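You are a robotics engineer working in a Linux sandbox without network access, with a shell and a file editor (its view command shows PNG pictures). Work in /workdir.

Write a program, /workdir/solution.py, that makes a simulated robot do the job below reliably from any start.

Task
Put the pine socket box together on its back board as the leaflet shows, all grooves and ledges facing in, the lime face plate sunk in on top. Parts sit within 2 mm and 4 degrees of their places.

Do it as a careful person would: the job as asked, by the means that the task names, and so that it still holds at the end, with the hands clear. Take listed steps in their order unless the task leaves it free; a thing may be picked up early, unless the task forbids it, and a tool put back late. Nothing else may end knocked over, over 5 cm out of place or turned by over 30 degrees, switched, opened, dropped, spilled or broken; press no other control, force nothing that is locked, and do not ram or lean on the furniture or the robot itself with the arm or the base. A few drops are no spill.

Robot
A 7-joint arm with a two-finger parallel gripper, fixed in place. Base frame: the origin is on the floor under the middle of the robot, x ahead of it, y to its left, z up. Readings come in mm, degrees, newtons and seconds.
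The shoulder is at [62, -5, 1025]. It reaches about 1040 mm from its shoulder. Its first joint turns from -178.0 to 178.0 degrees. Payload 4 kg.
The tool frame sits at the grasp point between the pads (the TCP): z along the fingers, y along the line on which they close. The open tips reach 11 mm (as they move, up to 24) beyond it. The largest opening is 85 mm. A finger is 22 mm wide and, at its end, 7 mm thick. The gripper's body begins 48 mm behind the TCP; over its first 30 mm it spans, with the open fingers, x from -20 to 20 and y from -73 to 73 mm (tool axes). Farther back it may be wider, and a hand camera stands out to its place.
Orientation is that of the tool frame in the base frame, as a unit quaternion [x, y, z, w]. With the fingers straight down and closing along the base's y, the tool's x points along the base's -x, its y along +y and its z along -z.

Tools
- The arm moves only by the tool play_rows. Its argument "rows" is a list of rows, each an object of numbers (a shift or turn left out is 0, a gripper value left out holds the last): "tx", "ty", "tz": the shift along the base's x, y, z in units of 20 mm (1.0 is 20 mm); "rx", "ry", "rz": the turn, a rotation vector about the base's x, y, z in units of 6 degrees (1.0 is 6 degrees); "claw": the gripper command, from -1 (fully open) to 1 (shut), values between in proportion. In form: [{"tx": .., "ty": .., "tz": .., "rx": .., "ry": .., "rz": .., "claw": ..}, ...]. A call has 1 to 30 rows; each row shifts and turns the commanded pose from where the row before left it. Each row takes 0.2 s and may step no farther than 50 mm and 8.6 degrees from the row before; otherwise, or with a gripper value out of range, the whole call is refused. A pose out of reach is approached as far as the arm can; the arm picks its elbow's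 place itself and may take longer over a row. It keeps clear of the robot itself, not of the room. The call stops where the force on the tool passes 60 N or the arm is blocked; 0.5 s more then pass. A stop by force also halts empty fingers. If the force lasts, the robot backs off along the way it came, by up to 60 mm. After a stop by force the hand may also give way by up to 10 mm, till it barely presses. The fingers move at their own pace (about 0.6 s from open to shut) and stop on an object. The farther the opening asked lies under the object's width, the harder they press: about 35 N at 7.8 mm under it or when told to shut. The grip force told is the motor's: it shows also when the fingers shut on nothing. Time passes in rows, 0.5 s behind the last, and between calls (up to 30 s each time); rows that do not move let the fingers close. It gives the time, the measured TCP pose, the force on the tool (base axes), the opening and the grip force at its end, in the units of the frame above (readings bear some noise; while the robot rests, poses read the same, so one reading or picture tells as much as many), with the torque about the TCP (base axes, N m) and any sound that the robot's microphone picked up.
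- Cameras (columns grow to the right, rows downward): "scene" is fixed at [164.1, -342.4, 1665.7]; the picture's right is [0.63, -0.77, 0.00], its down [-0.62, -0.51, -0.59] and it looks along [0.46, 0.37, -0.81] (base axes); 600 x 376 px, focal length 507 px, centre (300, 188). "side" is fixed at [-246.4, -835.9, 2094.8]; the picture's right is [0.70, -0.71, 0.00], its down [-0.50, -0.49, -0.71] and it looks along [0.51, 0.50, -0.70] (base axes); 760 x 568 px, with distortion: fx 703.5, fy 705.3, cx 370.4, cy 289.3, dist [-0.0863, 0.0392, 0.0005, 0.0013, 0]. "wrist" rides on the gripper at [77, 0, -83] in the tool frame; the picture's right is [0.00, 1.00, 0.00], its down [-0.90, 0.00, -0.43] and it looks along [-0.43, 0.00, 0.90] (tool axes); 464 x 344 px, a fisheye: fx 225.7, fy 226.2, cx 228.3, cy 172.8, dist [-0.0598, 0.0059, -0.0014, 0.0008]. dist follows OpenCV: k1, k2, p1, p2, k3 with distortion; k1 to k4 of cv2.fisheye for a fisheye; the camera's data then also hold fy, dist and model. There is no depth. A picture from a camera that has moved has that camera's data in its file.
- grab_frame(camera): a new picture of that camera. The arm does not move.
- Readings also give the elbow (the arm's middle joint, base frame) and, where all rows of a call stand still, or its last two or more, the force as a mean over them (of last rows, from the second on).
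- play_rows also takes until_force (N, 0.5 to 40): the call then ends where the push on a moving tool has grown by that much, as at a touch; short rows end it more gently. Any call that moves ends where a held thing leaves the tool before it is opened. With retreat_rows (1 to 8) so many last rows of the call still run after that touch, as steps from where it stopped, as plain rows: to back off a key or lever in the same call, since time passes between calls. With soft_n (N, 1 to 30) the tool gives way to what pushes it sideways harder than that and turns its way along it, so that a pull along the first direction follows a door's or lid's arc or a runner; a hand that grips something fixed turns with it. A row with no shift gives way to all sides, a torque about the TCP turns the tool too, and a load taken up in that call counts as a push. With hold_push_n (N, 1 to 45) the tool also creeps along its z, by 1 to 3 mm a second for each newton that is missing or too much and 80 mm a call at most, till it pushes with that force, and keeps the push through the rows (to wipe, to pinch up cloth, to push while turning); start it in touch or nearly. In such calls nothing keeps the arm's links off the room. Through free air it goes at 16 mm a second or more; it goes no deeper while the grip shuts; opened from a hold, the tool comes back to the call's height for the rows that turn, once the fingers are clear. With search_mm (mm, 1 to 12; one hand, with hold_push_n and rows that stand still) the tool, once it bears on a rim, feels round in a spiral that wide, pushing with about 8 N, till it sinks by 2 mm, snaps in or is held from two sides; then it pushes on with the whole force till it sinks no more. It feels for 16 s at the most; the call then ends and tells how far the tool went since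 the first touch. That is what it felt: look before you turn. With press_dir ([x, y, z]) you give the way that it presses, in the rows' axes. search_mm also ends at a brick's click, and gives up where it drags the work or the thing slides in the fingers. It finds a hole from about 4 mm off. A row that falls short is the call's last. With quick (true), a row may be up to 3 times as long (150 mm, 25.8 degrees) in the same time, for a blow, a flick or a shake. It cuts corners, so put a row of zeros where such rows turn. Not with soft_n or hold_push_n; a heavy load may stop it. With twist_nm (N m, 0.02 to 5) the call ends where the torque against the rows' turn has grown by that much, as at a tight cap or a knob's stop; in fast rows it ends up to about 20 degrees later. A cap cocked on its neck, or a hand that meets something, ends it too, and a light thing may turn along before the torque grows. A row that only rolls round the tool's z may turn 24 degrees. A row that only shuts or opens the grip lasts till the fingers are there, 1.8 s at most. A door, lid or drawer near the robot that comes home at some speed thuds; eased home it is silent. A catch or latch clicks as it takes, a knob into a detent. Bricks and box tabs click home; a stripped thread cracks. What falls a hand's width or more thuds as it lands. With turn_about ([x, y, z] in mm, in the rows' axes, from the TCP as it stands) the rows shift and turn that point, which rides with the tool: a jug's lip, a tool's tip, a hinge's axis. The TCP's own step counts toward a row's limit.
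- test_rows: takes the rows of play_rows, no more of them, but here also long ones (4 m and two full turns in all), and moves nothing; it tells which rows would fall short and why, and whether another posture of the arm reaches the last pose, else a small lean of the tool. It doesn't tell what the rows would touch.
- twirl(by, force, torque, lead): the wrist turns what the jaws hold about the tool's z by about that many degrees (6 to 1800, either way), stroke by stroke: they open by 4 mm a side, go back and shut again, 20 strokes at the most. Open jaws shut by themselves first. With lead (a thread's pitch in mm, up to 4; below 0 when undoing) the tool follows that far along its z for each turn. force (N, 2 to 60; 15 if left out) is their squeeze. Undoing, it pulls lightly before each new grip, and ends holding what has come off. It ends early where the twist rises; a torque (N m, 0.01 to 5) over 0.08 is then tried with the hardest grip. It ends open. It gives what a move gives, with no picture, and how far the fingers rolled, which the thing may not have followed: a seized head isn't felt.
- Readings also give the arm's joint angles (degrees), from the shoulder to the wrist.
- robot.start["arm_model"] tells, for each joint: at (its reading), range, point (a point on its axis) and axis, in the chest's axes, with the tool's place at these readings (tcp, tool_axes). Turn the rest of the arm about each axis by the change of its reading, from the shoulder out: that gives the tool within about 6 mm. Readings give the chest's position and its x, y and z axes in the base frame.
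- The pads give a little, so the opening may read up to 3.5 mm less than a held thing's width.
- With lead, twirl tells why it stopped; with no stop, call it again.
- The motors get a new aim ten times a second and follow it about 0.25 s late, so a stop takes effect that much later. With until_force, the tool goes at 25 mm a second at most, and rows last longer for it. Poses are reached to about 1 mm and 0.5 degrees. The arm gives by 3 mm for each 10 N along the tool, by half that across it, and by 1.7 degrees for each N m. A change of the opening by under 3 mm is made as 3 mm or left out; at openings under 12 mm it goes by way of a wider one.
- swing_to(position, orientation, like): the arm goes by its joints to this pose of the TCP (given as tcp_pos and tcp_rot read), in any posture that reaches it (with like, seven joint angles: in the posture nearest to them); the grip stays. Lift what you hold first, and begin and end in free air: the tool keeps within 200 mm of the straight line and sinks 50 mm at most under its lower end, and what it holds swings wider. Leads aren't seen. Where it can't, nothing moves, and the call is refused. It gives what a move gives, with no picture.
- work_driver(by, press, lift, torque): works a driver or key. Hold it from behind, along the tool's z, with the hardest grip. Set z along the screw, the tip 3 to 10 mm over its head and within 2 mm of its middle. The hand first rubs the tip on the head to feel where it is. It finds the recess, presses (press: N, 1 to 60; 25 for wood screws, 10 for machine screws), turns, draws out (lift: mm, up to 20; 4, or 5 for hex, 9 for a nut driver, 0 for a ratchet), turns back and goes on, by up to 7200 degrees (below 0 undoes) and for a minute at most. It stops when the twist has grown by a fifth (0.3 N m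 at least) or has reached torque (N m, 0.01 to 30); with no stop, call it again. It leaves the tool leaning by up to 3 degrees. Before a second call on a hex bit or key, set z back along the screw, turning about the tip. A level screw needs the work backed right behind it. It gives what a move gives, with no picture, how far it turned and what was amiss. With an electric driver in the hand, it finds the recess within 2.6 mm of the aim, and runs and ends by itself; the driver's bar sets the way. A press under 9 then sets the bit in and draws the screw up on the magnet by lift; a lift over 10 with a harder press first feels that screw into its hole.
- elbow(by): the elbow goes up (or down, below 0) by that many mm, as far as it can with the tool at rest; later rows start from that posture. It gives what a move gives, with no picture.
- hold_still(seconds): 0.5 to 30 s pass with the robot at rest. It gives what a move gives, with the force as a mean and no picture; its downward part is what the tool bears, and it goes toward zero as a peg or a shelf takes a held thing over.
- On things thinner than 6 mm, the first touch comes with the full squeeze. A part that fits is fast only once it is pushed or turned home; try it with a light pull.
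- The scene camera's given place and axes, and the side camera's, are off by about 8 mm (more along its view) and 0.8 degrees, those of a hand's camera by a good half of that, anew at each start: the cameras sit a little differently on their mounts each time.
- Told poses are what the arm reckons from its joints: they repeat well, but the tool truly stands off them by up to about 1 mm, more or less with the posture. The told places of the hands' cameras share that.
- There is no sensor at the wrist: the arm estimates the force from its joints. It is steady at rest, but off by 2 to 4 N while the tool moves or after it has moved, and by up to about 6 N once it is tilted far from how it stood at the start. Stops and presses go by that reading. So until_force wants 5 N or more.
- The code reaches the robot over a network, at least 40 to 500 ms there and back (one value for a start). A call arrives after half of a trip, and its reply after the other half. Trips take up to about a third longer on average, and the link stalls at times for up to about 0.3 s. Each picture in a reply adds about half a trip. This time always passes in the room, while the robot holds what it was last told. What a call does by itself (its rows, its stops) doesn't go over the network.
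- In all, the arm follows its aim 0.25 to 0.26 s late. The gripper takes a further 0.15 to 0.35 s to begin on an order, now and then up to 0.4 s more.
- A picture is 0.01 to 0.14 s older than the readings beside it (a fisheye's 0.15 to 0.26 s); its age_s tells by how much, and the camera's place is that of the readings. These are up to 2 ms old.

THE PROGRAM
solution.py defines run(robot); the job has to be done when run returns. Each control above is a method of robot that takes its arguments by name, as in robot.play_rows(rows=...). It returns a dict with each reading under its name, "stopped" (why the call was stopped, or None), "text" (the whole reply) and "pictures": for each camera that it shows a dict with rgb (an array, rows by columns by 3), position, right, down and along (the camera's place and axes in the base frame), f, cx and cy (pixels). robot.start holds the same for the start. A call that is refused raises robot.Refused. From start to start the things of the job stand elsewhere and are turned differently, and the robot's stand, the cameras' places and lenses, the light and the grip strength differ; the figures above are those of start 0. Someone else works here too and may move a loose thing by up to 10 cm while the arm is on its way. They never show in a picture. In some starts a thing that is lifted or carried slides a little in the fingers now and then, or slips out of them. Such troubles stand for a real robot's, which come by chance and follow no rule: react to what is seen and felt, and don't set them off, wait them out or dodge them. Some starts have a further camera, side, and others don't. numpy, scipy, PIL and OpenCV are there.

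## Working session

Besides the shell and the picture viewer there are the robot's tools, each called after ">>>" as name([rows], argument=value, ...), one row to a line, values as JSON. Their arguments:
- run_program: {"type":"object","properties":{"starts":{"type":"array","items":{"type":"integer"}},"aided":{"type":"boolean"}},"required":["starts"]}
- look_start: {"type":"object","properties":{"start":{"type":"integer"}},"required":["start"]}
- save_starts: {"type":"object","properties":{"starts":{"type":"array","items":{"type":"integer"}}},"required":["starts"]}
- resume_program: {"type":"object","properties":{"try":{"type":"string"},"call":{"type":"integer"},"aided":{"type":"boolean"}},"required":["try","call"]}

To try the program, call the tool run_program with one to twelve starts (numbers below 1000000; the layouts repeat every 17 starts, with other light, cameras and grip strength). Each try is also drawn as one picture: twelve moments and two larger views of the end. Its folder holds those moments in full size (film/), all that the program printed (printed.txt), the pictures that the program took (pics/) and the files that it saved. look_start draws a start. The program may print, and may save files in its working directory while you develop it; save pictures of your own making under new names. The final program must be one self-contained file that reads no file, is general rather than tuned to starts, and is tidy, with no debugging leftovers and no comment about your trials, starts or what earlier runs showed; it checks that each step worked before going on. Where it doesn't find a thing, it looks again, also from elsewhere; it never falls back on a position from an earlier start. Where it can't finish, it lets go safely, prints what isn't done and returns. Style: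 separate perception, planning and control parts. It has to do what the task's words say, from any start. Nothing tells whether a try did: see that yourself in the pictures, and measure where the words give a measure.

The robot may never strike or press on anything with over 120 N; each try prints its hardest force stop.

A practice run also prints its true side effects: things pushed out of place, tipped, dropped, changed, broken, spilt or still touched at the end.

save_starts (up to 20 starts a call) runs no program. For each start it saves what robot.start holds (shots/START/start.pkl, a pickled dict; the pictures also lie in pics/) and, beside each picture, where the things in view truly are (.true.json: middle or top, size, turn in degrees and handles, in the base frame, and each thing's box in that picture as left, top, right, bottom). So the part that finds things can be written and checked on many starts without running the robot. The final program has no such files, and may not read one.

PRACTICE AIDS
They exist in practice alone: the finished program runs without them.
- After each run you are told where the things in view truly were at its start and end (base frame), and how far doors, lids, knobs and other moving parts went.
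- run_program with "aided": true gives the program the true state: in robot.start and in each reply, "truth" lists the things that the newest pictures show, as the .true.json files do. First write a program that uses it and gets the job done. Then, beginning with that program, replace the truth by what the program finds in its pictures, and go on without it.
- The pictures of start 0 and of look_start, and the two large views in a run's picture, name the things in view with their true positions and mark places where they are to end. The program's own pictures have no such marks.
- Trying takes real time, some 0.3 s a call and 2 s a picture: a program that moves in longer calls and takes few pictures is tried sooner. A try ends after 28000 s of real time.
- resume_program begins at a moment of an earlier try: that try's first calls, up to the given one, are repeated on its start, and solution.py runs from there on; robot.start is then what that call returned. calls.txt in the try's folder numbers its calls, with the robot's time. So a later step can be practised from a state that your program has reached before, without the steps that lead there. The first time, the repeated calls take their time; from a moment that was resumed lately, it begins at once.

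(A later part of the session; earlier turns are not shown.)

```bash
cd /workdir; cat src/d_plan.py
```

```text
# ======================================================================
# Planning: the kit, the scene, and where the hand can go
# ======================================================================

LET_GO = 10.0  # how far the fingers open to let go of a part


@dataclass
class Grip:
    tool: np.ndarray   # the tool's pose in the part's frame
    width: float       # what the fingers close on
    cost: float
    opening: float = 0.0
    low: bool = False  # whether the fingertips must reach right down to what the part lies on

    def __post_init__(self):
        self.opening = self.opening or self.width + (18 if self.width < 10 else 24 if self.width < 20 else 14)


@dataclass(eq=False)
class Kind:
    """One sort of part, and how it is held and mounted."""
    shape: Shape
    colour: int
    faces: list                                # the ways up in which it can lie on the table
    same: list                                 # the turns that leave it the same
    seats: list = field(default_factory=list)  # its places, in the board's frame
    entry: float = 0.0                         # how far over its seat it first meets the box
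    grips: list = field(default_factory=list)

    @property
    def name(self):
        return self.shape.name

    @property
    def handed(self):
        """Whether it has a face that must look into the box."""
        return len(self.same) == 1


def top_grips(shape, width, depth, yaws, offsets, x=0.0, cost=0.0, **more):
    """Grips from above that reach that deep, shifted along the tool's x and pitched about the pads."""
    pads = shape.high[2] - depth / 2
    return [Grip(tool_down(x, 0, pads, yaw) @ pose(offset, pitch=pitch) @ pose(z=depth / 2 - tip_reach(width)),
                 width, cost + 0.5 * rank + abs(pitch) / 10, **more)
            for yaw in yaws for rank, offset in enumerate(offsets) for pitch in (0, 8, -8, 16, -16, 25, -25)]


def side_grip(width, closing, approach, tip, cost, **more):
    """The grip that closes along one direction and comes along another, with the fingertips at tip."""
    T = np.eye(4)
    T[:3, :3] = np.column_stack([np.cross(closing, approach), closing, approach])
    T[:3, 3] = tip - tip_reach(width) * approach
    return Grip(T, width, cost, **more)


def turning_grips(shape):
    """Grips from all round and all along, with which a part that lies wrongly can be taken and stood up."""
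    found = []
    for axis, sign, angle in itertools.product(range(3), (1, -1), np.arange(0, 360, 22.5)):
        closing = sign * np.eye(3)[axis]
        approach = np.roll(apply(pose(roll=angle), (0, 1, 0)), axis).round(6)
        depth = np.minimum(shape.high - 10, 0) if angle % 90 else np.minimum(shape.high - 2, 20 - shape.high)
        for share in (0, 0.4, -0.4, 0.75, -0.75) if abs(approach[0]) < 0.5 and axis else (0,):
            tip = np.sign(approach) * depth + [share * shape.high[0], 0, 0]
            grip = side_grip(shape.size[axis], closing, approach, tip, 5 + angle % 45 / 20 + 3 * abs(share))
            body = Solids([(hand_boxes(0)[:4], grip.tool)])
            if grip.width < 65 and body.gap_to(Solids([(shape.hull, pose())])) > 4:
                found.append(grip)
    return found


def dowel_grips():
    """From above; in a corner of the pads, to turn it upright; and, to get it out of a tight spot, across the tips."""
    down, across, along = np.eye(3)
    grips = [side_grip(6, sign * across, unit(down - along), np.array([-5.2, 0, 3]), 5, low=True) for sign in (1, -1)]
    for opening, cost in ((24, 0), (13, 2)):
        grips += top_grips(DOWEL, 6, 15, [0], [0], cost=cost, opening=opening)
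        grips += [side_grip(6, across, down, np.array([2.6, 0, z]), 3 + cost + abs(z) / 8, opening=opening, low=True)
                  for z in (0, 12, -12)]
    return grips + [side_grip(30, along, down, np.array([2.6, y, 0]), 6, opening=38, low=True) for y in (0, 9, -9)]


BLOCKS = Kind(BLOCK, TAN, FACES[:1], HALF_TURNS[:2])
DOWELS = Kind(DOWEL, TAN, FACES[2:3], [T @ pose(yaw=yaw) for T in HALF_TURNS[::2] for yaw in range(0, 360, 30)],
              [pose(x, y, 6) for x, y in HOLES], 9, dowel_grips())
SIDES = Kind(SIDE, RED, FACES, [pose()], [pose(0, -33, 20, 180), pose(0, 33, 20)], 21,
             top_grips(SIDE, 14, 20, [0, 180], [15, 30, -10, -30]) + turning_grips(SIDE))
ENDS = Kind(END, TAN, FACES, [pose()], [pose(-92, 0, 20, 90), pose(92, 0, 20, -90)], 40,
            top_grips(END, 12, 20, [0, 180], [0, 8, -8]) + turning_grips(END))
PLATES = Kind(PLATE, LIME, FACES[:1], HALF_TURNS, [pose(z=39)], 3,
              top_grips(PLATE, 22, 7, [90, 270], [0], 30)
              + top_grips(PLATE, 22, 3.6, [90, 270], [0], 30, cost=3, low=True))
STEPS = DOWELS, SIDES, ENDS, PLATES
BLOCK_HOLES = [pose(x, 0, 13) for x in (-60, -20, 20, 60)]


def corner_first(shape):
    """Poses, from its seat, that work a plate into its recess.

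    One corner dips in and is pushed against both walls; then the far end and the far edge are laid down.
    """
    corner = pose(*shape.high[:2], shape.low[2])
    return [corner @ pose(x, y, z, 0, pitch, roll) @ inv(corner) for x, y, z, pitch, roll in (
        (-2.2, -2.2, 6.0, 2, -6), (-2.2, -2.2, 1.3, 2, -6), (1.4, 1.6, 1.3, 2, -6), (1.4, 1.6, 1.3, 0, -6),
        (0.0, 1.6, 1.3, 0, -4), (0.0, 1.6, 1.1, 0, 0), (0.0, 0.0, 1.1, 0, 0))]


@dataclass(eq=False)
class Thing:
    kind: Kind
    local: np.ndarray        # its pose on its carrier, or in the base frame if it has none
    carrier: object = None   # the board, the dowel block or the arm
    seat: int = None         # which of its kind's seats it sits in
    lost: bool = False       # whether it has to be looked for
    inspected: bool = False  # whether it is known which way it faces
    misses: int = 0          # how often the fingers have missed it
    presses: int = 0         # how often it has been pressed home

    @property
    def pose(self):
        return self.local if self.carrier is None else self.carrier.pose @ self.local

    def put(self, local, carrier=None, seat=None):
        self.local, self.carrier, self.seat = local, carrier, seat


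class Scene:
    """What is known of the table and of the things on it."""

    def __init__(self):
        self.table = None
        self.leaflet = []
        self.board = None
        self.plate_rest = None
        self.things = []

    @property
    def level(self):
        return self.table[1][2, 3]

    @property
    def region(self):
        corners = apply(self.table[1], self.table[0].corners)[:, :2]
        return corners.min(0) - 30, corners.max(0) + 30

    def enter(self, thing):
        """Add a thing that was found at the start, with what goes with it."""
        self.things.append(thing)
        if thing.kind is BLOCKS:
            self.things += [Thing(DOWELS, hole, thing) for hole in BLOCK_HOLES]
        if thing.kind is PLATES:
            self.plate_rest = PLATE_REST.resting(thing.pose, self.level)

    def resting(self, kind, face):
        """The pose over the origin in which a thing lies that way up on the table, or the plate on its rest."""
        return kind.shape.resting(face, self.level + (PLATE_REST.size[2] if kind is PLATES else 0))

    def loose(self, kind):
        return [t for t in self.things if t.kind is kind and t.seat is None]

    def mounted(self):
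        return [t for t in self.things if t.seat is not None]

    def empty_seats(self, kind):
        return sorted(set(range(len(kind.seats))) - {t.seat for t in self.things if t.kind is kind})

    def lost(self):
        return [t for t in self.things if t.lost]

    def neighbours(self, kind, point):
        """The loose parts on edge that a thing of this kind may have knocked over when it fell at a point."""
        return [t for t in self.things if kind is not DOWELS and t.kind.handed and t.seat is None and not t.lost
                and norm(t.pose[:2, 3] - point) < kind.shape.high[0] + t.kind.shape.high[0] + 20]

    def propped(self, thing):
        """Whether a loose thing rests on other things than the table."""
        return face_of(thing.pose) is None or apply(thing.pose, thing.kind.shape.corners)[:, 2].min() > self.level + 2

    def sockets(self, thing):
        """The empty places that a loose thing of this kind could have dropped into."""
        places = [self.board.pose @ thing.kind.seats[seat] for seat in self.empty_seats(thing.kind)]
        if thing.kind is DOWELS:
            places += [t.pose @ hole for t in self.loose(BLOCKS) for hole in BLOCK_HOLES
                       if not any(other.local is hole for other in self.things)]
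        return places

    def seat_entered(self, thing):
        """The empty seat that a loose thing has entered, or None."""
        kind = thing.kind
        for seat, same in itertools.product(self.empty_seats(kind), kind.same):
            off = untwist(inv(self.board.pose @ kind.seats[seat]) @ thing.pose @ same)
            if norm(off[:2]) < 2.5 and off[2] < max(kind.entry - 3, 1.5) and norm(off[3:5 + (kind is not DOWELS)]) < 8:
                return seat
        return None

    def box(self, but=()):
        """The board with what is mounted on it, as one shape."""
        return Group("box", [(BOARD, np.eye(4))] + [(t.kind.shape, t.local) for t in self.mounted() if t not in but])

    def bodies(self, but=()):
        """(shape, pose) of all that stands on the table, less the things given and what they carry."""
        found = [(LEAFLET, T) for T in self.leaflet]
        found += [(t.kind.shape, t.pose) for t in self.things if not (t.lost or t in but or t.carrier in but)]
        if self.board not in but:
            found += [(BOARD, self.board.pose), (JIG, self.board.pose)]
        if self.plate_rest is not None:
            found.append((PLATE_REST, self.plate_rest))
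        return found

    def solids(self, but=(), more=()):
        """The things on the table as plain boxes, with some more (boxes, pose)."""
        return Solids([(shape.boxes if shape in (PLATE_REST, JIG) else shape.hull, T) for shape, T in self.bodies(but)]
                      + list(more))

    def obstacles(self, but=()):
        """All that the hand must keep off, with the wall behind the table and the room beyond its ends."""
        table, T = self.table
        x, y = table.high[:2]
        room = np.array([[x, x + 200, -y - 400, y + 400, -60, 900], [-x, x, y + 35, y + 400, -60, 280],
                         [-x, x, -y - 400, -y - 35, -60, 280]])
        return self.solids(but, [(table.boxes, T), (room, T)])


@dataclass
class Transfer:
    """How to take a thing to a goal."""
    cost: float
    thing: Thing
    grip: Grip
    pick: np.ndarray   # the tool's pose when the fingers close
    same: np.ndarray   # the turn of the thing's frame, one that leaves it the same, in which the grip is meant
    goal: np.ndarray   # the pose of that frame at the end
    final: bool        # False if the goal is only a spot on the table, for a new grip

    def before(self, distance):
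        """The tool's pose that far before the pick, on a way that runs down along the faces to be gripped."""
        closing = (self.thing.pose @ self.same @ self.grip.tool)[:3, 1]
        return shifted(self.pick, *(distance * unit(UP - closing * closing[2])))


class Planner:
    """Finds tool poses and ways between them that are in reach and clear of the scene."""

    HOVER = 65.0
    MARGIN = 18.0

    def __init__(self, start, scene):
        self.scene = scene
        model = start["arm_model"]
        joints = np.array(model["point"])
        self.base = joints[0, :2] + start["chest position"][:2]
        self.shoulder = np.r_[self.base, joints[1, 2] + start["chest position"][2]]
        self.upper_arm, self.forearm = norm(joints[3] - joints[1]), norm(joints[5] - joints[3])
        self.hand_length = norm(joints[5] - model["tcp"])

    # ---- the arm's reach

    def wrist(self, T):
        return T[:3, 3] - self.hand_length * T[:3, 2] - self.shoulder

    def slack(self, T):
        """How much farther the arm could stretch at this pose."""
        return self.upper_arm + self.forearm - 9 - norm(self.wrist(T))

    def elbow(self, T):
        """Where the elbow is, from the shoulder, when it stands as high as it can."""
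        wrist = self.wrist(T)
        along = min((self.upper_arm ** 2 - self.forearm ** 2 + wrist @ wrist) / (2 * norm(wrist)), self.upper_arm)
        out = unit(wrist)
        return along * out + np.sqrt(self.upper_arm ** 2 - along ** 2) * unit(UP - out * out[2])

    def posture(self, T):
        """With the elbow up: the lean of the upper arm, the bend of the wrist and the turn of the last joint."""
        wrist, elbow = self.wrist(T), self.elbow(T)
        x, y, z = unit(wrist - elbow) @ T[:3, :3]
        return np.degrees([np.arctan2(elbow[:2] @ unit(wrist[:2]), elbow[2]), np.arccos(z), np.arctan2(y, x)])

    def strain(self, T):
        """A cost for nearing the arm's limits; infinite beyond them."""
        slack = self.slack(T)
        lean, bend, turn = self.posture(T)
        if not 0 < slack < 440 or lean < 12 or not 22 < bend < 110 or abs(turn) > 165:
            return np.inf
        return np.maximum([25 - slack, abs(turn) - 140, 20 - lean, 40 - bend], 0) @ [0.1, 0.05, 0.125, 0.15]

    def heading(self, T):
        """The tool's yaw, counted so that it runs on evenly over the range of the last joint."""
        near = np.degrees(np.arctan2(*self.wrist(T)[1::-1])) + 180 + self.posture(T)[2]
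        return near + wrap(yaw_of(T) - near)

    def toward_base(self, T, distance):
        return shifted(T, *(distance * unit(self.base - T[:2, 3])))

    def pulled_in(self, T):
        for distance in range(0, 400, 10):
            if self.slack(self.toward_base(T, distance)) > 0:
                return self.toward_base(T, distance)
        return T

    # ---- ways through free air

    def path(self, start, goal, step):
        """Poses along a straight line; the hand turns the way that keeps the last joint in its range."""
        yaw0, yaw1 = self.heading(start), self.heading(goal)
        lean0, lean1 = (untwist(pose(yaw=-yaw) @ T @ pose(pitch=180)) * [0, 0, 0, 1, 1, 1]
                        for yaw, T in ((yaw0, start), (yaw1, goal)))
        shift = goal[:3, 3] - start[:3, 3]
        count = int(np.ceil(max(norm(shift) / step, (abs(yaw1 - yaw0) + norm(lean1 - lean0)) / 8, 1)))
        return [pose(*(start[:3, 3] + t * shift), yaw0 + t * (yaw1 - yaw0))
                @ twist(lean0 + t * (lean1 - lean0)) @ pose(pitch=180) for t in np.arange(1, count + 1) / count]

    @staticmethod
    def clearance(poses, gap, obstacles, held=None):
        """The least gap between the obstacles and the hand, with what it holds, over some tool poses."""
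        hand = hand_boxes(gap)
        return min(Solids([(hand, T)] + ([(held.kind.shape.hull, T @ held.local)] if held else [])).gap_to(obstacles)
                   for T in poses)

    def route(self, start, goal, gap, held=None):
        """Poses that lead up, across and down to the goal, or None.

        Longer ways keep high enough for any part that may have been moved unseen.
        """
        obstacles = self.scene.obstacles(but=[held] if held else [])
        (table, top), distance = self.scene.table, norm((goal - start)[:2, 3])
        unseen = Solids([(table.boxes, shifted(top, z=30 if distance > 40 else -20))])
        floor = min(self.clearance([start, goal], gap, obstacles, held), 1) - 1
        if not held and distance < 8 and norm(untwist(inv(start) @ goal)[3:]) < 8:
            return self.path(start, goal, 20)
        step = 18 if held else 30
        best, least = None, np.inf
        for rise, pull in sorted(itertools.product((0, 25, 60, 120, 220), (0, 90, 200)), key=sum):
            if rise + pull >= least:
                break
            up, over = (self.pulled_in(at_height(T, max(start[2, 3], goal[2, 3]) + rise)) for T in (start, goal))
            stops = [up, self.toward_base(up, pull), self.toward_base(over, pull), over]
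            across = [T for a, b in zip(stops, stops[1:]) if not np.allclose(a, b) for T in self.path(a, b, step)]
            path = self.path(start, up, 20) + across + self.path(over, goal, 20)
            room = min(self.clearance(across + [up], gap, solids, held) for solids in (obstacles, unseen))
            cost = (rise + pull + 20 * max(0, self.MARGIN - room) + 300 * max(0, 8 - room)
                    + 150 * sum(np.isinf(self.strain(T)) for T in path))
            if cost < least and self.clearance(path, gap, obstacles, held) > floor:
                best, least = path, cost
        return best

    def viewpoint(self, points, offset, yaw, gap):
        """A free tool pose near that yaw, with the camera looking at the points from about that offset; or None."""
        options, middle = [], points.mean(0)
        outward = np.r_[unit(middle[:2] - self.base), 0]
        for turn, pitch in itertools.product(range(-180, 180, 30), (0, -20, 20, 40)):
            R = tool_down(0, 0, 0, yaw + turn) @ pose(pitch=pitch)
            for lift, pull in itertools.product((0, -40, 40, 100), (0, -50, 50, 120, 220)):
                eye = middle + offset + lift * UP - pull * outward
                x, y, z = ((points - eye) @ R[:3, :3]).T
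                aside = np.degrees([np.arctan2(-x, z), np.arctan2(y, np.hypot(x, z))]).T - [10, 0]
                options.append((np.square(aside / [16, 35]).sum(1).max() + abs(turn) / 90 + abs(pitch) / 40
                                + (abs(lift) + abs(pull)) / 40, shifted(R, *(eye - apply(R, HAND_CAMERA)))))
        obstacles = self.scene.obstacles()
        for cost, T in sorted(((cost + self.strain(T), T) for cost, T in options), key=lambda option: option[0]):
            if np.isfinite(cost) and self.clearance([T], gap, obstacles) > self.MARGIN:
                return T
        return None

    # ---- grips

    def station_cost(self, T, gap, rise, obstacles):
        """The cost of working at a tool pose and of coming down to it from that high."""
        if T[2, 2] > -0.6:
            return np.inf
        poses = [T, shifted(T, z=rise / 2), shifted(T, z=rise)]
        strain = max(map(self.strain, poses[::2]))
        room = self.clearance(poses, gap, obstacles) if np.isfinite(strain) else -np.inf
        if room < -0.8:
            return np.inf
        if room < 9 and self.scene.leaflet:
            strain += max(0, 9 - self.clearance(poses, gap, Solids([(LEAFLET.hull, at) for at in self.scene.leaflet])))
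        return strain + max(0, 6 - room) / 2 + 2 * max(0, 1 - room)

    def placing(self, kind, grip, goal, obstacles):
        """(cost, pose) of the best way round to mount a part at the goal with this grip."""
        options = []
        for same in kind.same:
            T = goal @ same @ grip.tool
            off_centre = norm((apply(T, HAND_CAMERA) - self.scene.board.pose[:3, 3])[:2])
            options.append((self.station_cost(T, grip.width + LET_GO, kind.entry + 30, obstacles) + off_centre / 100,
                            goal @ same))
        return min(options, key=lambda option: option[0])

    def picking(self, thing, grip, tool, obstacles):
        """(cost, tool pose, turn of the thing's frame) of the best way to take a thing with this grip.

        Where it can't be taken squarely, the hand leans and the closing pads right it.
        """
        pads = pose(z=tip_reach(0) - 10)
        for leans in ((0,), (10, -10), (18, -18)) if thing.kind.handed and grip.width < 20 else ((0,),):
            options = []
            for same, lean in itertools.product(thing.kind.same, leans):
                T = thing.pose @ same @ grip.tool @ pads @ pose(roll=lean) @ inv(pads)
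                cost = self.station_cost(T, grip.opening, self.HOVER, obstacles) + 0.6 * abs(lean)
                change = norm(untwist(inv(tool) @ T)[3:]) if np.isfinite(cost) else 0
                options.append((cost + change / 400 + 0.3 * (change > 4), T, same))
            best = min(options, key=lambda option: option[0])
            if np.isfinite(best[0]):
                break
        return best

    def transfer(self, thing, goal, tool):
        """The cheapest transfer of a thing straight to its seat, the tool being where it is; or None."""
        obstacles = self.scene.obstacles(but=[thing])
        best = None
        for grip in sorted(thing.kind.grips, key=lambda option: option.cost):
            if best and grip.cost >= best.cost:
                break
            place_cost, placed = self.placing(thing.kind, grip, goal, obstacles)
            if np.isfinite(place_cost):
                pick_cost, pick, same = self.picking(thing, grip, tool, obstacles)
                if grip.cost + pick_cost + place_cost < (best.cost if best else np.inf):
                    best = Transfer(grip.cost + pick_cost + place_cost, thing, grip, pick, same, placed, True)
        return best

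    def pressing(self, thing):
        """The tool's pose with the shut fingertips on top of a thing, or None."""
        shape, obstacles = thing.kind.shape, self.scene.obstacles(but=[thing])
        top = apply(thing.pose, face_of(thing.pose, 90)[2, :3] * shape.high + [30 * (shape is PLATE), 0, 0])
        options = [shifted(tool_down(*top, yaw) @ pose(pitch=pitch) @ pose(z=-tip_reach(0)), z=abs(pitch) / 5)
                   for pitch in (0, 15, -15, 30, -30) for yaw in range(0, 360, 30)]
        costs = [self.station_cost(T, 0, 40, obstacles) + tilt_of(T) / 3 for T in options]
        return options[np.argmin(costs)] if np.isfinite(min(costs)) else None

    def dragging(self, thing):
        """(tool pose, shift) with which the fingertips can slide a thing into freer space; or None."""
        shape, touch = thing.kind.shape, self.pressing(thing)
        if touch is None or thing.carrier is not None:
            return None
        others, (table, top) = self.scene.solids(but=[thing]), self.scene.table
        obstacles, spot, options = self.scene.obstacles(but=[thing]), next(self.free_spots(thing)), []
        for bearing, distance in itertools.product(range(0, 360, 20), (25, 50, 90)):
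            shifts = np.outer(np.linspace(0, 1, distance // 8), apply(pose(yaw=bearing), (distance, 0, 0)))
            gaps = [Solids([(shape.hull, shifted(thing.pose, *shift))]).gap_to(others) for shift in shifts]
            end = thing.pose[:3, 3] + shifts[-1]
            if (min(gaps) > min(gaps[0], 3) - 0.5 and np.all(abs(apply(inv(top), end))[:2] < table.high[:2] - 50)
                    and all(np.isfinite(self.station_cost(shifted(touch, *s), 0, 40, obstacles)) for s in shifts)):
                options.append((min(gaps[-1], 30) - norm(end - spot) / 3, shifts[-1]))
        return (touch, max(options, key=lambda option: option[0])[1]) if options else None

    def free_spots(self, thing):
        """Points on the bare table, well in reach, with the most room all round; the best first."""
        table, T = self.scene.table
        obstacles = self.scene.solids(but=[thing])
        edge = thing.kind.shape.high.max() / 2 + 35
        spots = apply(T, [(x, y, 0) for x, y in itertools.product(
            *(np.arange(edge - half, half - edge, 20) for half in table.high[:2]))])
        column = np.array([[-1.0, 1, -1, 1, 0, 200]])
        worth = np.array([min(Solids([(column, pose(*p))]).gap_to(obstacles), 110) - norm(p - thing.pose[:3, 3]) / 10
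                          - abs(norm(p[:2] - self.base) - 500) / 5 for p in spots])
        while np.isfinite(worth.max()):
            spot = spots[worth.argmax()]
            yield spot
            worth[norm(spots - spot, axis=1) < 70] = -np.inf

    def lying_poses(self, thing, spot):
        """The poses in which a thing could be put down at a spot."""
        shape, (table, T) = thing.kind.shape, self.scene.table
        others = self.scene.solids(but=[thing])
        poses = [pose(*spot, yaw) @ shape.resting(face, 0) for face in thing.kind.faces for yaw in range(0, 360, 45)]
        return [at for at in poses if Solids([(shape.hull, at)]).gap_to(others) > 12
                and np.all(abs(apply(inv(T) @ at, shape.corners))[:, :2] < table.high[:2] - 10)]

    def parking(self, thing):
        """A free pose on the table for the held thing, the same way up as it is held; or None."""
        obstacles = self.scene.obstacles(but=[thing])
        level = thing.kind.shape.resting(levelled(shifted(thing.pose, *-thing.pose[:3, 3])), 0)
        for spot, yaw in itertools.product(itertools.islice(self.free_spots(thing), 5), (0, 45, -45, 90, -90, 180)):
            T = pose(*spot, yaw) @ level
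            if (np.isfinite(self.station_cost(T @ inv(thing.local), 45, self.HOVER, obstacles))
                    and Solids([(thing.kind.shape.hull, shifted(T, z=5))]).gap_to(obstacles) > 4):
                return T
        return None

    def regrip(self, thing, goal, tool, spots):
        """The first of the cheapest chain of transfers that reaches the seat by way of some free spots; or None."""
        kind, obstacles = thing.kind, self.scene.obstacles(but=[thing])
        poses = [T for spot in itertools.islice(self.free_spots(thing), spots) for T in self.lying_poses(thing, spot)]
        poses = [T @ same for T in poses for same in kind.same if abs((T @ same)[2, 1]) < 0.1 or kind.handed]
        if not poses:
            return None
        costs = np.array([[self.station_cost(T @ grip.tool, grip.opening, self.HOVER, obstacles)
                           for grip in kind.grips] for T in poses])
        gripping = np.array([grip.cost for grip in kind.grips])
        seating = np.array([self.placing(kind, grip, goal, obstacles)[0] for grip in kind.grips])
        held = seating
        for _ in range(4):
            onward = (costs + gripping + held).min(1).reshape(-1, 1 if kind.handed else 4)
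            via = costs + np.repeat(onward.min(1), onward.shape[1])[:, None] + 3
            held = np.minimum(seating, via.min(0))
        best = None
        for grip, column in zip(kind.grips, via.T):
            if grip.cost + column.min() < (best.cost if best else np.inf):
                pick_cost, pick, same = self.picking(thing, grip, tool, obstacles)
                if grip.cost + pick_cost + column.min() < (best.cost if best else np.inf):
                    best = Transfer(grip.cost + pick_cost + column.min(), thing, grip, pick, same,
                                    poses[column.argmin()], False)
        return best

    def toward(self, thing, goal, tool):
        """The transfer to make next: to the seat, or to a spot on the table if that makes the rest easier."""
        plans = [self.transfer(thing, goal, tool)]
        if not plans[0] or plans[0].cost > 8:
            plans.append(self.regrip(thing, goal, tool, 3) or self.regrip(thing, goal, tool, 8))
        return min(filter(None, plans), key=lambda plan: plan.cost, default=None)

    def next_mount(self, kind, tool):
        """(thing, seat) to do next, such that the other things of the kind also suit the seats that are left."""
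        things, seats = self.scene.loose(kind), self.scene.empty_seats(kind)
        if not kind.handed:
            return min(things, key=lambda thing: thing.carrier is not None), seats[0]
        things = [thing for thing in things if self.scene.propped(thing)] or things
        plans = [[self.transfer(t, self.scene.board.pose @ kind.seats[s], tool) for s in seats] for t in things]
        costs = np.array([[plan.cost if plan else 100 for plan in row] for row in plans])
        row, column = min(zip(*linear_sum_assignment(costs)), key=lambda pair: costs[pair])
        return things[row], seats[column]
```

```bash
cd /workdir; cat dev/dbg.py; cat dev/ev.sh; cat dev/show.py dev/crop.py; cat dev/lib.py
```

```text
import pickle as _pk, time as _time, traceback as _tb
import warnings; warnings.filterwarnings("ignore", message="Gimbal")
np.set_printoptions(precision=2, suppress=True, linewidth=200)
_OUT = open("log.txt", "w", buffering=1)
_Q = open('q.txt', 'w', buffering=1)
def log(*a): print(*a, file=_OUT)
def P4(T): return np.r_[T[:3, 3], Rotation.from_matrix(T[:3, :3]).as_euler('ZYX', degrees=True)]
_S = dict(n=0, tag='', truth=None, job=None, calls=0, known={}, t=0)
CHAOS, SPARE, LIMIT, _T0 = {}, True, 1500, _time.time()
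class _Spy:
    def __init__(s, r): s._r = r; s.start = r.start; s.Refused = r.Refused
    def __getattr__(s, k):
        f = getattr(s._r, k)
        def g(**kw):
            job = _S['job']
            if _time.time() - _T0 > LIMIT: raise Exception('dev time limit')
            if k == 'play_rows' and job.held is not None and CHAOS.get(job.held.kind.name) and job.arm.gap > 3 and 'until_force' not in kw and 'claw' not in kw['rows'][0] \
                    and _S.setdefault('drops', {}).get(job.held.kind.name, 0) < CHAOS[job.held.kind.name][1] and not _S.get('spare', {}).get(id(job.held)) \
                    and sum(r_['tz'] for r_ in kw['rows']) < 0.3 + 3 * (len(kw['rows']) > 5) and _RNG.random() < CHAOS[job.held.kind.name][0] * (len(kw['rows']) + 2) / 10:
                n = _RNG.integers(len(kw['rows']) + 1); gap = job.arm.gap; _S['drops'][job.held.kind.name] = _S['drops'].get(job.held.kind.name, 0) + 1
                _S.setdefault('spare', {})[id(job.held)] = SPARE
                if n: f(rows=kw['rows'][:n])
                f(rows=[dict(claw=1 - (gap + 6) / 42.5)]); r = f(rows=[dict(claw=1.0)]); r['stopped'] = 'the held thing left the tool'; _S['calls'] += 2 + (n > 0); _S['last'] = r
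                log(f"!! CHAOS {job.held.kind.name} in {_S['tag']} gap {r['finger_gap']}"); return r
            r = f(**kw); _S['calls'] += 1; _S['last'] = r; _S['t'] = r.get('time_s', _S['t'])
            if k in ('play_rows','elbow','swing_to'): print(_S['calls'], k, _S['tag'], np.round(r['joint angles']), np.round(r['elbow']), np.round(r['tcp_pos']), file=_Q)
            if k == 'elbow': _S['elbows'] = _S.get('elbows', 0) + 1
            if 'joint angles' in r: _S['q3'] = max(_S.get('q3', 0), abs(r['joint angles'][2]))
            if k == 'play_rows':
                extra = [l for l in r['text'].split('\n')[9:] if not l.startswith(('chest', 'joints', 'stopped in', 'elbow')) and l.strip()]
                opt = {a: b for a, b in kw.items() if a != 'rows'}
                if r['stopped'] or extra or opt: log(f"    #{_S['calls']} t={r['time_s']:.0f} {len(kw['rows'])} {opt} p={np.array(r['tcp_pos'])} F={np.array(r['wrist_force'])} gap={r['finger_gap']} {(r['stopped'] or '')[:110]}", str(extra)[:260] if extra else '')
            return r
        return g
_view0 = Arm.view
def _view(self):
    v = _view0(self); r = _S['last']; data = r["pictures"]["wrist"]; h = self.hand_eye
    v.n = _S['n']; _S['n'] += 1; tr = r.get('truth'); tr = tr['things'] if isinstance(tr, dict) else tr
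    _S['truth'] = tr; sc = _S['job'].scene
    with open('views.pkl', 'ab') as f:
        _pk.dump(dict(n=v.n, name=_S['tag'], pic=data, gap=self.gap, tool=self.pose, he=(h.offset, h.mount, h.correction), truth=tr, call=_S['calls'],
                      board=sc.board and sc.board.pose, things=[(t.kind.name, t.pose, t.seat, t is _S['job'].held) for t in sc.things], leaflet=sc.leaflet), f)
    cv2.imwrite(f"v{v.n:03d}_{_S['tag']}.jpg", data['rgb'][:, :, ::-1])
    return v
Arm.view = _view
def _true(thing):
    name = {'face plate': 'lime face plate'}.get(thing.kind.name, thing.kind.name)
    c = [t for t in _S['truth'] or [] if t['name'] == name]
    if not c: return ''
    t = min(c, key=lambda t: norm(np.array(t['centre']) - thing.pose[:3, 3]))
    return f"| true-mine {np.array(t['centre']) - thing.pose[:3, 3]} yaw {wrap(t['yaw'] - (90 if name == 'end piece' else 0) - yaw_of(thing.pose)):.1f} tilt {t.get('tilt')}"
def _wrap(cls, name, before=None, after=None, tag=True):
    f = getattr(cls, name, None)
    if f is None: return
    def g(self, *a, **k):
        old = _S['tag']
        if tag: _S['tag'] = name
        b = before(self, *a, **k) if before else None
        try: r = f(self, *a, **k)
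        finally: _S['tag'] = old
        if after: after(self, r, b, *a, **k)
        return r
    setattr(cls, name, g)
_fit0 = fit_pose
_FITS = []
def fit_pose(*a, **k):
    f = _fit0(*a, **k); _FITS.append(f); return f
_ft0 = find_things
def find_things(kind, rest, views, *a):
    r = _ft0(kind, rest, views, *a)
    if r: log(f'    find {kind.name} z{rest[2,3]:.0f} v{views[-1].n}x{len(views)}', ' '.join(f'{s:.2f}@{P4(T)[[0,1,3]].round(1)}' for s, T in r[:3]))
    return r
_job0 = Job.__init__
def _job(self, robot): global _RNG; _RNG = np.random.default_rng(int(abs(sum(robot.start['joint angles'])) * 10)); _S['job'] = self; _job0(self, _Spy(robot))
Job.__init__ = _job
_wrap(Job, 'survey', after=lambda s, r, b: log('survey', P4(s.scene.board.pose), untwist(s.arm.hand_eye.correction), [(t.kind.name, P4(t.pose)[[0, 1, 3]].round()) for t in s.scene.things if t.kind is not DOWELS]))
_wrap(Job, 'mount', before=lambda s, k: log(f"MOUNT {k.name} #{_S['calls']} t={_S['t']:.0f} q={np.round(s.arm.reading['joint angles'])}"))
_wrap(Job, 'spot', before=lambda s, t, *a: t.pose, after=lambda s, r, b, t, *a: log(f'  spot {t.kind.name} {r} moved {P4(inv(b) @ t.pose)[[0,1,2,3]]}', _true(t)), tag=False)
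_wrap(Job, 'seek', before=lambda s, t: log(f"  SEEK {t.kind.name} #{_S['calls']} v{_S['n']}"), after=lambda s, r, b, t: log('  FOUND', P4(t.pose), _true(t)))
_ff0 = find_fallen
def find_fallen(kind, views, others, point, radius, sockets):
    r = _ff0(kind, views, others, point, radius, sockets)
    with open('hunts.pkl', 'ab') as f: _pk.dump(dict(kind=kind.name, ns=[v.n for v in views], others=[(s.name, s.boxes, T) for s, T in others], point=point, sockets=sockets, result=r), f)
    log(f'    hunt {kind.name} v{views[0].n}x{len(views)} {r[0]:.2f}', r[1] is not None and P4(r[1]), r[1] is not None and _true(Thing(kind, r[1]))); return r
_wrap(Job, 'press_home', before=lambda s, t, seat: log('  PRESS', P4(inv(s.scene.board.pose @ t.kind.seats[seat]) @ t.pose)))
MOVES = {}
def _move(s, thing, goal):
    t = thing.carrier or thing; n = t.kind.name
    if _RNG.random() < MOVES.get(n, 0) and not _S.setdefault('moved', {}).get(n) and not s.scene.propped(t) or (n == 'face plate' and _RNG.random() < MOVES.get(n, 0)):
        for _ in range(200):
            T = shifted(t.pose @ pose(yaw=_RNG.uniform(-25, 25)), *apply(pose(yaw=_RNG.uniform(0, 360)), (_RNG.uniform(40, 100), 0, 0)))
            old = t.pose; t.put(T)
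            if (n == 'face plate' or Solids([(t.kind.shape.hull, T)]).gap_to(s.scene.solids([t])) > 15) and np.all(abs(apply(inv(s.scene.table[1]) @ T, t.kind.shape.corners))[:, :2] < s.scene.table[0].high[:2]) and norm(T[:2, 3] - s.planner.base) < 660:
                _S['moved'][n] = 1; log('!! CHAOS move', n, P4(old), P4(T)); return
            t.put(old)
TOPPLE = {}
def _topple(s, kind):
    if not TOPPLE.get(kind.name): return
    TOPPLE[kind.name] -= 1; opts = []
    for t in s.scene.loose(kind):
        for side in (1, -1):
            for yaw in (0, 180):
                T = tool_down(*apply(t.pose, (0, side * 20, 0))[:2], s.scene.level + 54, yaw_of(t.pose) + yaw)
                E = shifted(T, *(-side * 36 * t.pose[:3, 1]))
                if np.isfinite(s.planner.station_cost(T, 0, 50, s.scene.obstacles()) + s.planner.strain(E)): opts.append((t, T, E))
    if not opts: return
    t, T, E = opts[_RNG.integers(len(opts))]; log('!! CHAOS topple', kind.name, P4(t.pose))
    s.go(shifted(T, z=50), gap=0); s.arm.move(T, step=8); s.arm.move(E, step=4); s.arm.rise(60); t.lost = True
_wrap(Job, 'mount', before=_topple)
_wrap(Job, 'drag', before=lambda s, t: log('  DRAG', P4(t.pose)), after=lambda s, r, b, t: log('  DRAGGED to', P4(t.pose)))
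_wrap(Arm, 'right_itself', before=lambda s: s.turned_over and log('  RIGHTING', np.round(s.reading['joint angles'])), tag=False)
_wrap(Job, 'inspect'); _wrap(Job, 'approach', before=_move); _wrap(Job, 'insert'); _wrap(Job, 'set_down', before=lambda s, T: log('  SETDOWN', P4(T)))
_wrap(Job, 'pick', before=lambda s, p: log(f"  pick #{_S['calls']} cost {p.cost:.1f} w{p.grip.width:.0f}/{p.grip.opening:.0f} low {p.grip.low} final {p.final} at {P4(p.pick @ pose(pitch=180))}"))
_wrap(Job, 'measure_hold', before=lambda s, v: (s.held.local, len(_FITS)), after=lambda s, r, b, v: log(f'  hold v{v.n}', ' '.join(f'{untwist(v.tool[:3,:3].T.shape and inv(b[0]) @ inv(v.tool) @ f.pose)} {f.support:.2f}/{f.count}' for f in _FITS[b[1]:][-2:]), _true(s.held)), tag=False)
_wrap(Job, 'track_box', before=lambda s, *a, **k: s.scene.board.pose, after=lambda s, r, b, *a, **k: log(f'  box {P4(inv(b) @ s.scene.board.pose)[:4]} {_FITS[-1].support:.2f}/{_FITS[-1].count}'), tag=False)
_wrap(Arm, 'home_in', after=lambda s, r, b, g: log('  home_in err', untwist(s.pose @ inv(g))[3:], (s.pose - g)[:3, 3]), tag=False)
_wrap(Job, 'release', before=lambda s: log('  release', P4(inv(s.scene.board.pose) @ s.held.pose), np.array(s.arm.reading['wrist_force'])))
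_wrap(Job, 'check', after=lambda s, r, b, t, *a: t.lost and log('!! UNSEATED', t.kind.name))
_wrap(Job, 'in_seat', before=lambda s, t, v: len(_FITS), after=lambda s, r, b, t, v: log(f'  seated {r[0]} v{v[-1].n} {untwist(inv(t.pose) @ r[1])}', ' '.join(f'{f.support:.2f}/{f.count}' for f in _FITS[b:]), _true(t)), tag=False)
_wrap(Job, 'enter_straight', after=lambda s, r, b, g: log('  lower', r, P4(inv(g) @ s.held.pose)), tag=False)
_wrap(Job, 'enter_tilted', after=lambda s, r, b, g: log('  lower', r, P4(inv(g) @ s.held.pose)), tag=False)
_wrap(Job, 'free_hand', before=lambda s: log(f"  RECOVER #{_S['calls']} held {s.held and s.held.kind.name} gap {s.arm.gap}", s.held and P4(inv(s.scene.board.pose) @ s.held.pose)))
_wrap(Job, 'feel_board', before=lambda s: s.scene.board.pose[2, 3], after=lambda s, r, b: log(f'  FELT {r:.2f} seen {b:.2f}'))
_wrap(Job, 'lower', after=lambda s, r, b, g, *a, **k: log('  down', round(r, 1), P4(inv(g) @ s.held.pose)), tag=False)
for _E in (Setback, Stuck):
    def _init(self, *a, _n=_E.__name__): Exception.__init__(self, *a); log(f"!! {_n} #{_S['calls']} v{_S['n']} t={_S['t']:.0f}", *a)
    _E.__init__ = _init
_run0 = run
def run(robot):
    t0 = _time.time()
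    try: _run0(robot)
    except Exception: log('!! EXC', _tb.format_exc()); print('EXC')
    log(f"END calls {_S['calls']} views {_S['n']} t={_S['t']:.0f} real {_time.time()-t0:.0f} cpu {_time.process_time():.0f} elb {_S.get('elbows')} q3 {_S.get('q3'):.0f}")
for d in /workdir/runs/$1*; do echo "== $d $(tail -1 $d/log.txt)"; grep -E "CHAOS|hunt|DRAG|RIGHTING|PRESS|SETDOWN|!! (St|UN|EXC)|!! Setback.*(miss|met|go in|way|stopped|stay|turned)|pick .*(False|low True)|^  lower" $d/log.txt | sed -E 's/^  lower (T|F).*/\1/; s/ +/ /g' | awk '/^[TF]$/{printf "%s",$0; n=1; next} {if(n)print ""; n=0; print substr($0,1,150)} END{if(n)print ""}' | head -${2:-30}; done
from lib import *
import sys
# show.py run n1 n2 ... : overlays of the believed state
E=entries(sys.argv[1]); ims=[]; S=float(sys.argv[2])
K={k.name:k for k in (BLOCKS,DOWELS,SIDES,ENDS,PLATES)}
for n in map(int,sys.argv[3:]):
    e=E[n]; h=HandEye(); h.offset,h.mount,h.correction=e['he']; v=View(e['pic'],h,e['gap']); v.n=n; v.name=e['name']
    items=([(BOARD,e['board'])] if e['board'] is not None else [])+[(K[t[0]].shape,t[1]) for t in e['things']]
    ims.append(overlay(v,items,S))
mont('../tmp/a.png',ims,min(len(ims),3 if S<1.5 else 2))
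from lib import *
import sys
# crop.py run n1 n2 ... : zoom on the held thing / last loose thing, with believed outline
E=entries(sys.argv[1]); ims=[]
K={k.name:k for k in (BLOCKS,DOWELS,SIDES,ENDS,PLATES)}
for n in map(int,sys.argv[2:]):
    e=E[n]; h=HandEye(); h.offset,h.mount,h.correction=e['he']; v=View(e['pic'],h,e['gap']); v.n=n; v.name=e['name']
    items=[(BOARD,e['board'])]+[(K[t[0]].shape,t[1]) for t in e['things']]
    im=overlay(v,items,3)[330:800,450:930].copy(); cv2.putText(im,str(n),(5,20),0,.6,(0,255,255),2); ims.append(im)
    print(n,P4(e['tool']@pose(pitch=180)),[(t['centre'],t['tilt']) for t in e['truth'] if t['name'] in('dowel','back board')])
mont('../tmp/a.png',ims,min(len(ims),4))
import sys, pickle, glob
_src = ''.join(open(f).read() for f in sorted(glob.glob('/workdir/src/*.py')))
open('/workdir/tmp/sol_all.py', 'w').write(_src)
sys.path.insert(0, '/workdir/tmp')
from sol_all import *
import warnings; warnings.filterwarnings("ignore", message="Gimbal")
np.set_printoptions(precision=2, suppress=True, linewidth=200)
def P4(T): return np.r_[T[:3, 3], Rotation.from_matrix(T[:3, :3]).as_euler('ZYX', degrees=True)]
def entries(run):
    L = []
    with open(f'/workdir/runs/{run}/views.pkl', 'rb') as f:
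        while True:
            try: L.append(pickle.load(f))
            except EOFError: return L
def load(run, last=True):
    L = entries(run); h = HandEye(); h.offset, h.mount, h.correction = L[-1]['he']; V = []
    for e in L:
        v = View(e['pic'], h, e['gap']); v.name = e['name']; v.n = e['n']; v.truth = e['truth']; v.read = e['tool']; V.append(v)
    return V
def overlay(v, items, S=2, col=None):
    im = cv2.resize(v.image.astype(np.uint8)[:, :, ::-1], None, fx=S, fy=S, interpolation=cv2.INTER_CUBIC)
    for k, (shape, T) in enumerate(items):
        p = EdgeProbes(v, shape, T, [o for j, o in enumerate(items) if j != k], 0)
        for u in p.pixels: cv2.circle(im, tuple(((u + .5) * S - .5).round().astype(int)), 1, col or [(255, 255, 0), (255, 0, 255), (0, 255, 255), (255, 0, 0)][k % 4], -1)
    cv2.putText(im, f'{getattr(v,"n","")} {getattr(v,"name","")}', (5, 20), 0, .6, (0, 255, 255), 2)
    return im
def mont(out, ims, cols):
    ims = list(ims)
    while len(ims) % cols: ims.append(ims[0] * 0)
    cv2.imwrite(out, np.vstack([np.hstack(ims[i:i + cols]) for i in range(0, len(ims), cols)]))
def topview(sc, extra=(), S=0.6):
    im=np.full((int(600*S),int(1200*S),3),255,np.uint8)
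    def px(p): return np.c_[(600-p[:,1])*S,(980-p[:,0])*S].astype(np.int32)
    items=[(sc.table[0],sc.table[1],(0,150,0))]+[(s,T,(0,0,0)) for s,T in sc.bodies()]+[(s,T,(0,0,255)) for s,T in extra]
    for s,T,c in items: cv2.polylines(im,[cv2.convexHull(px(apply(T,s.corners)))],True,c,1)
    return im
```

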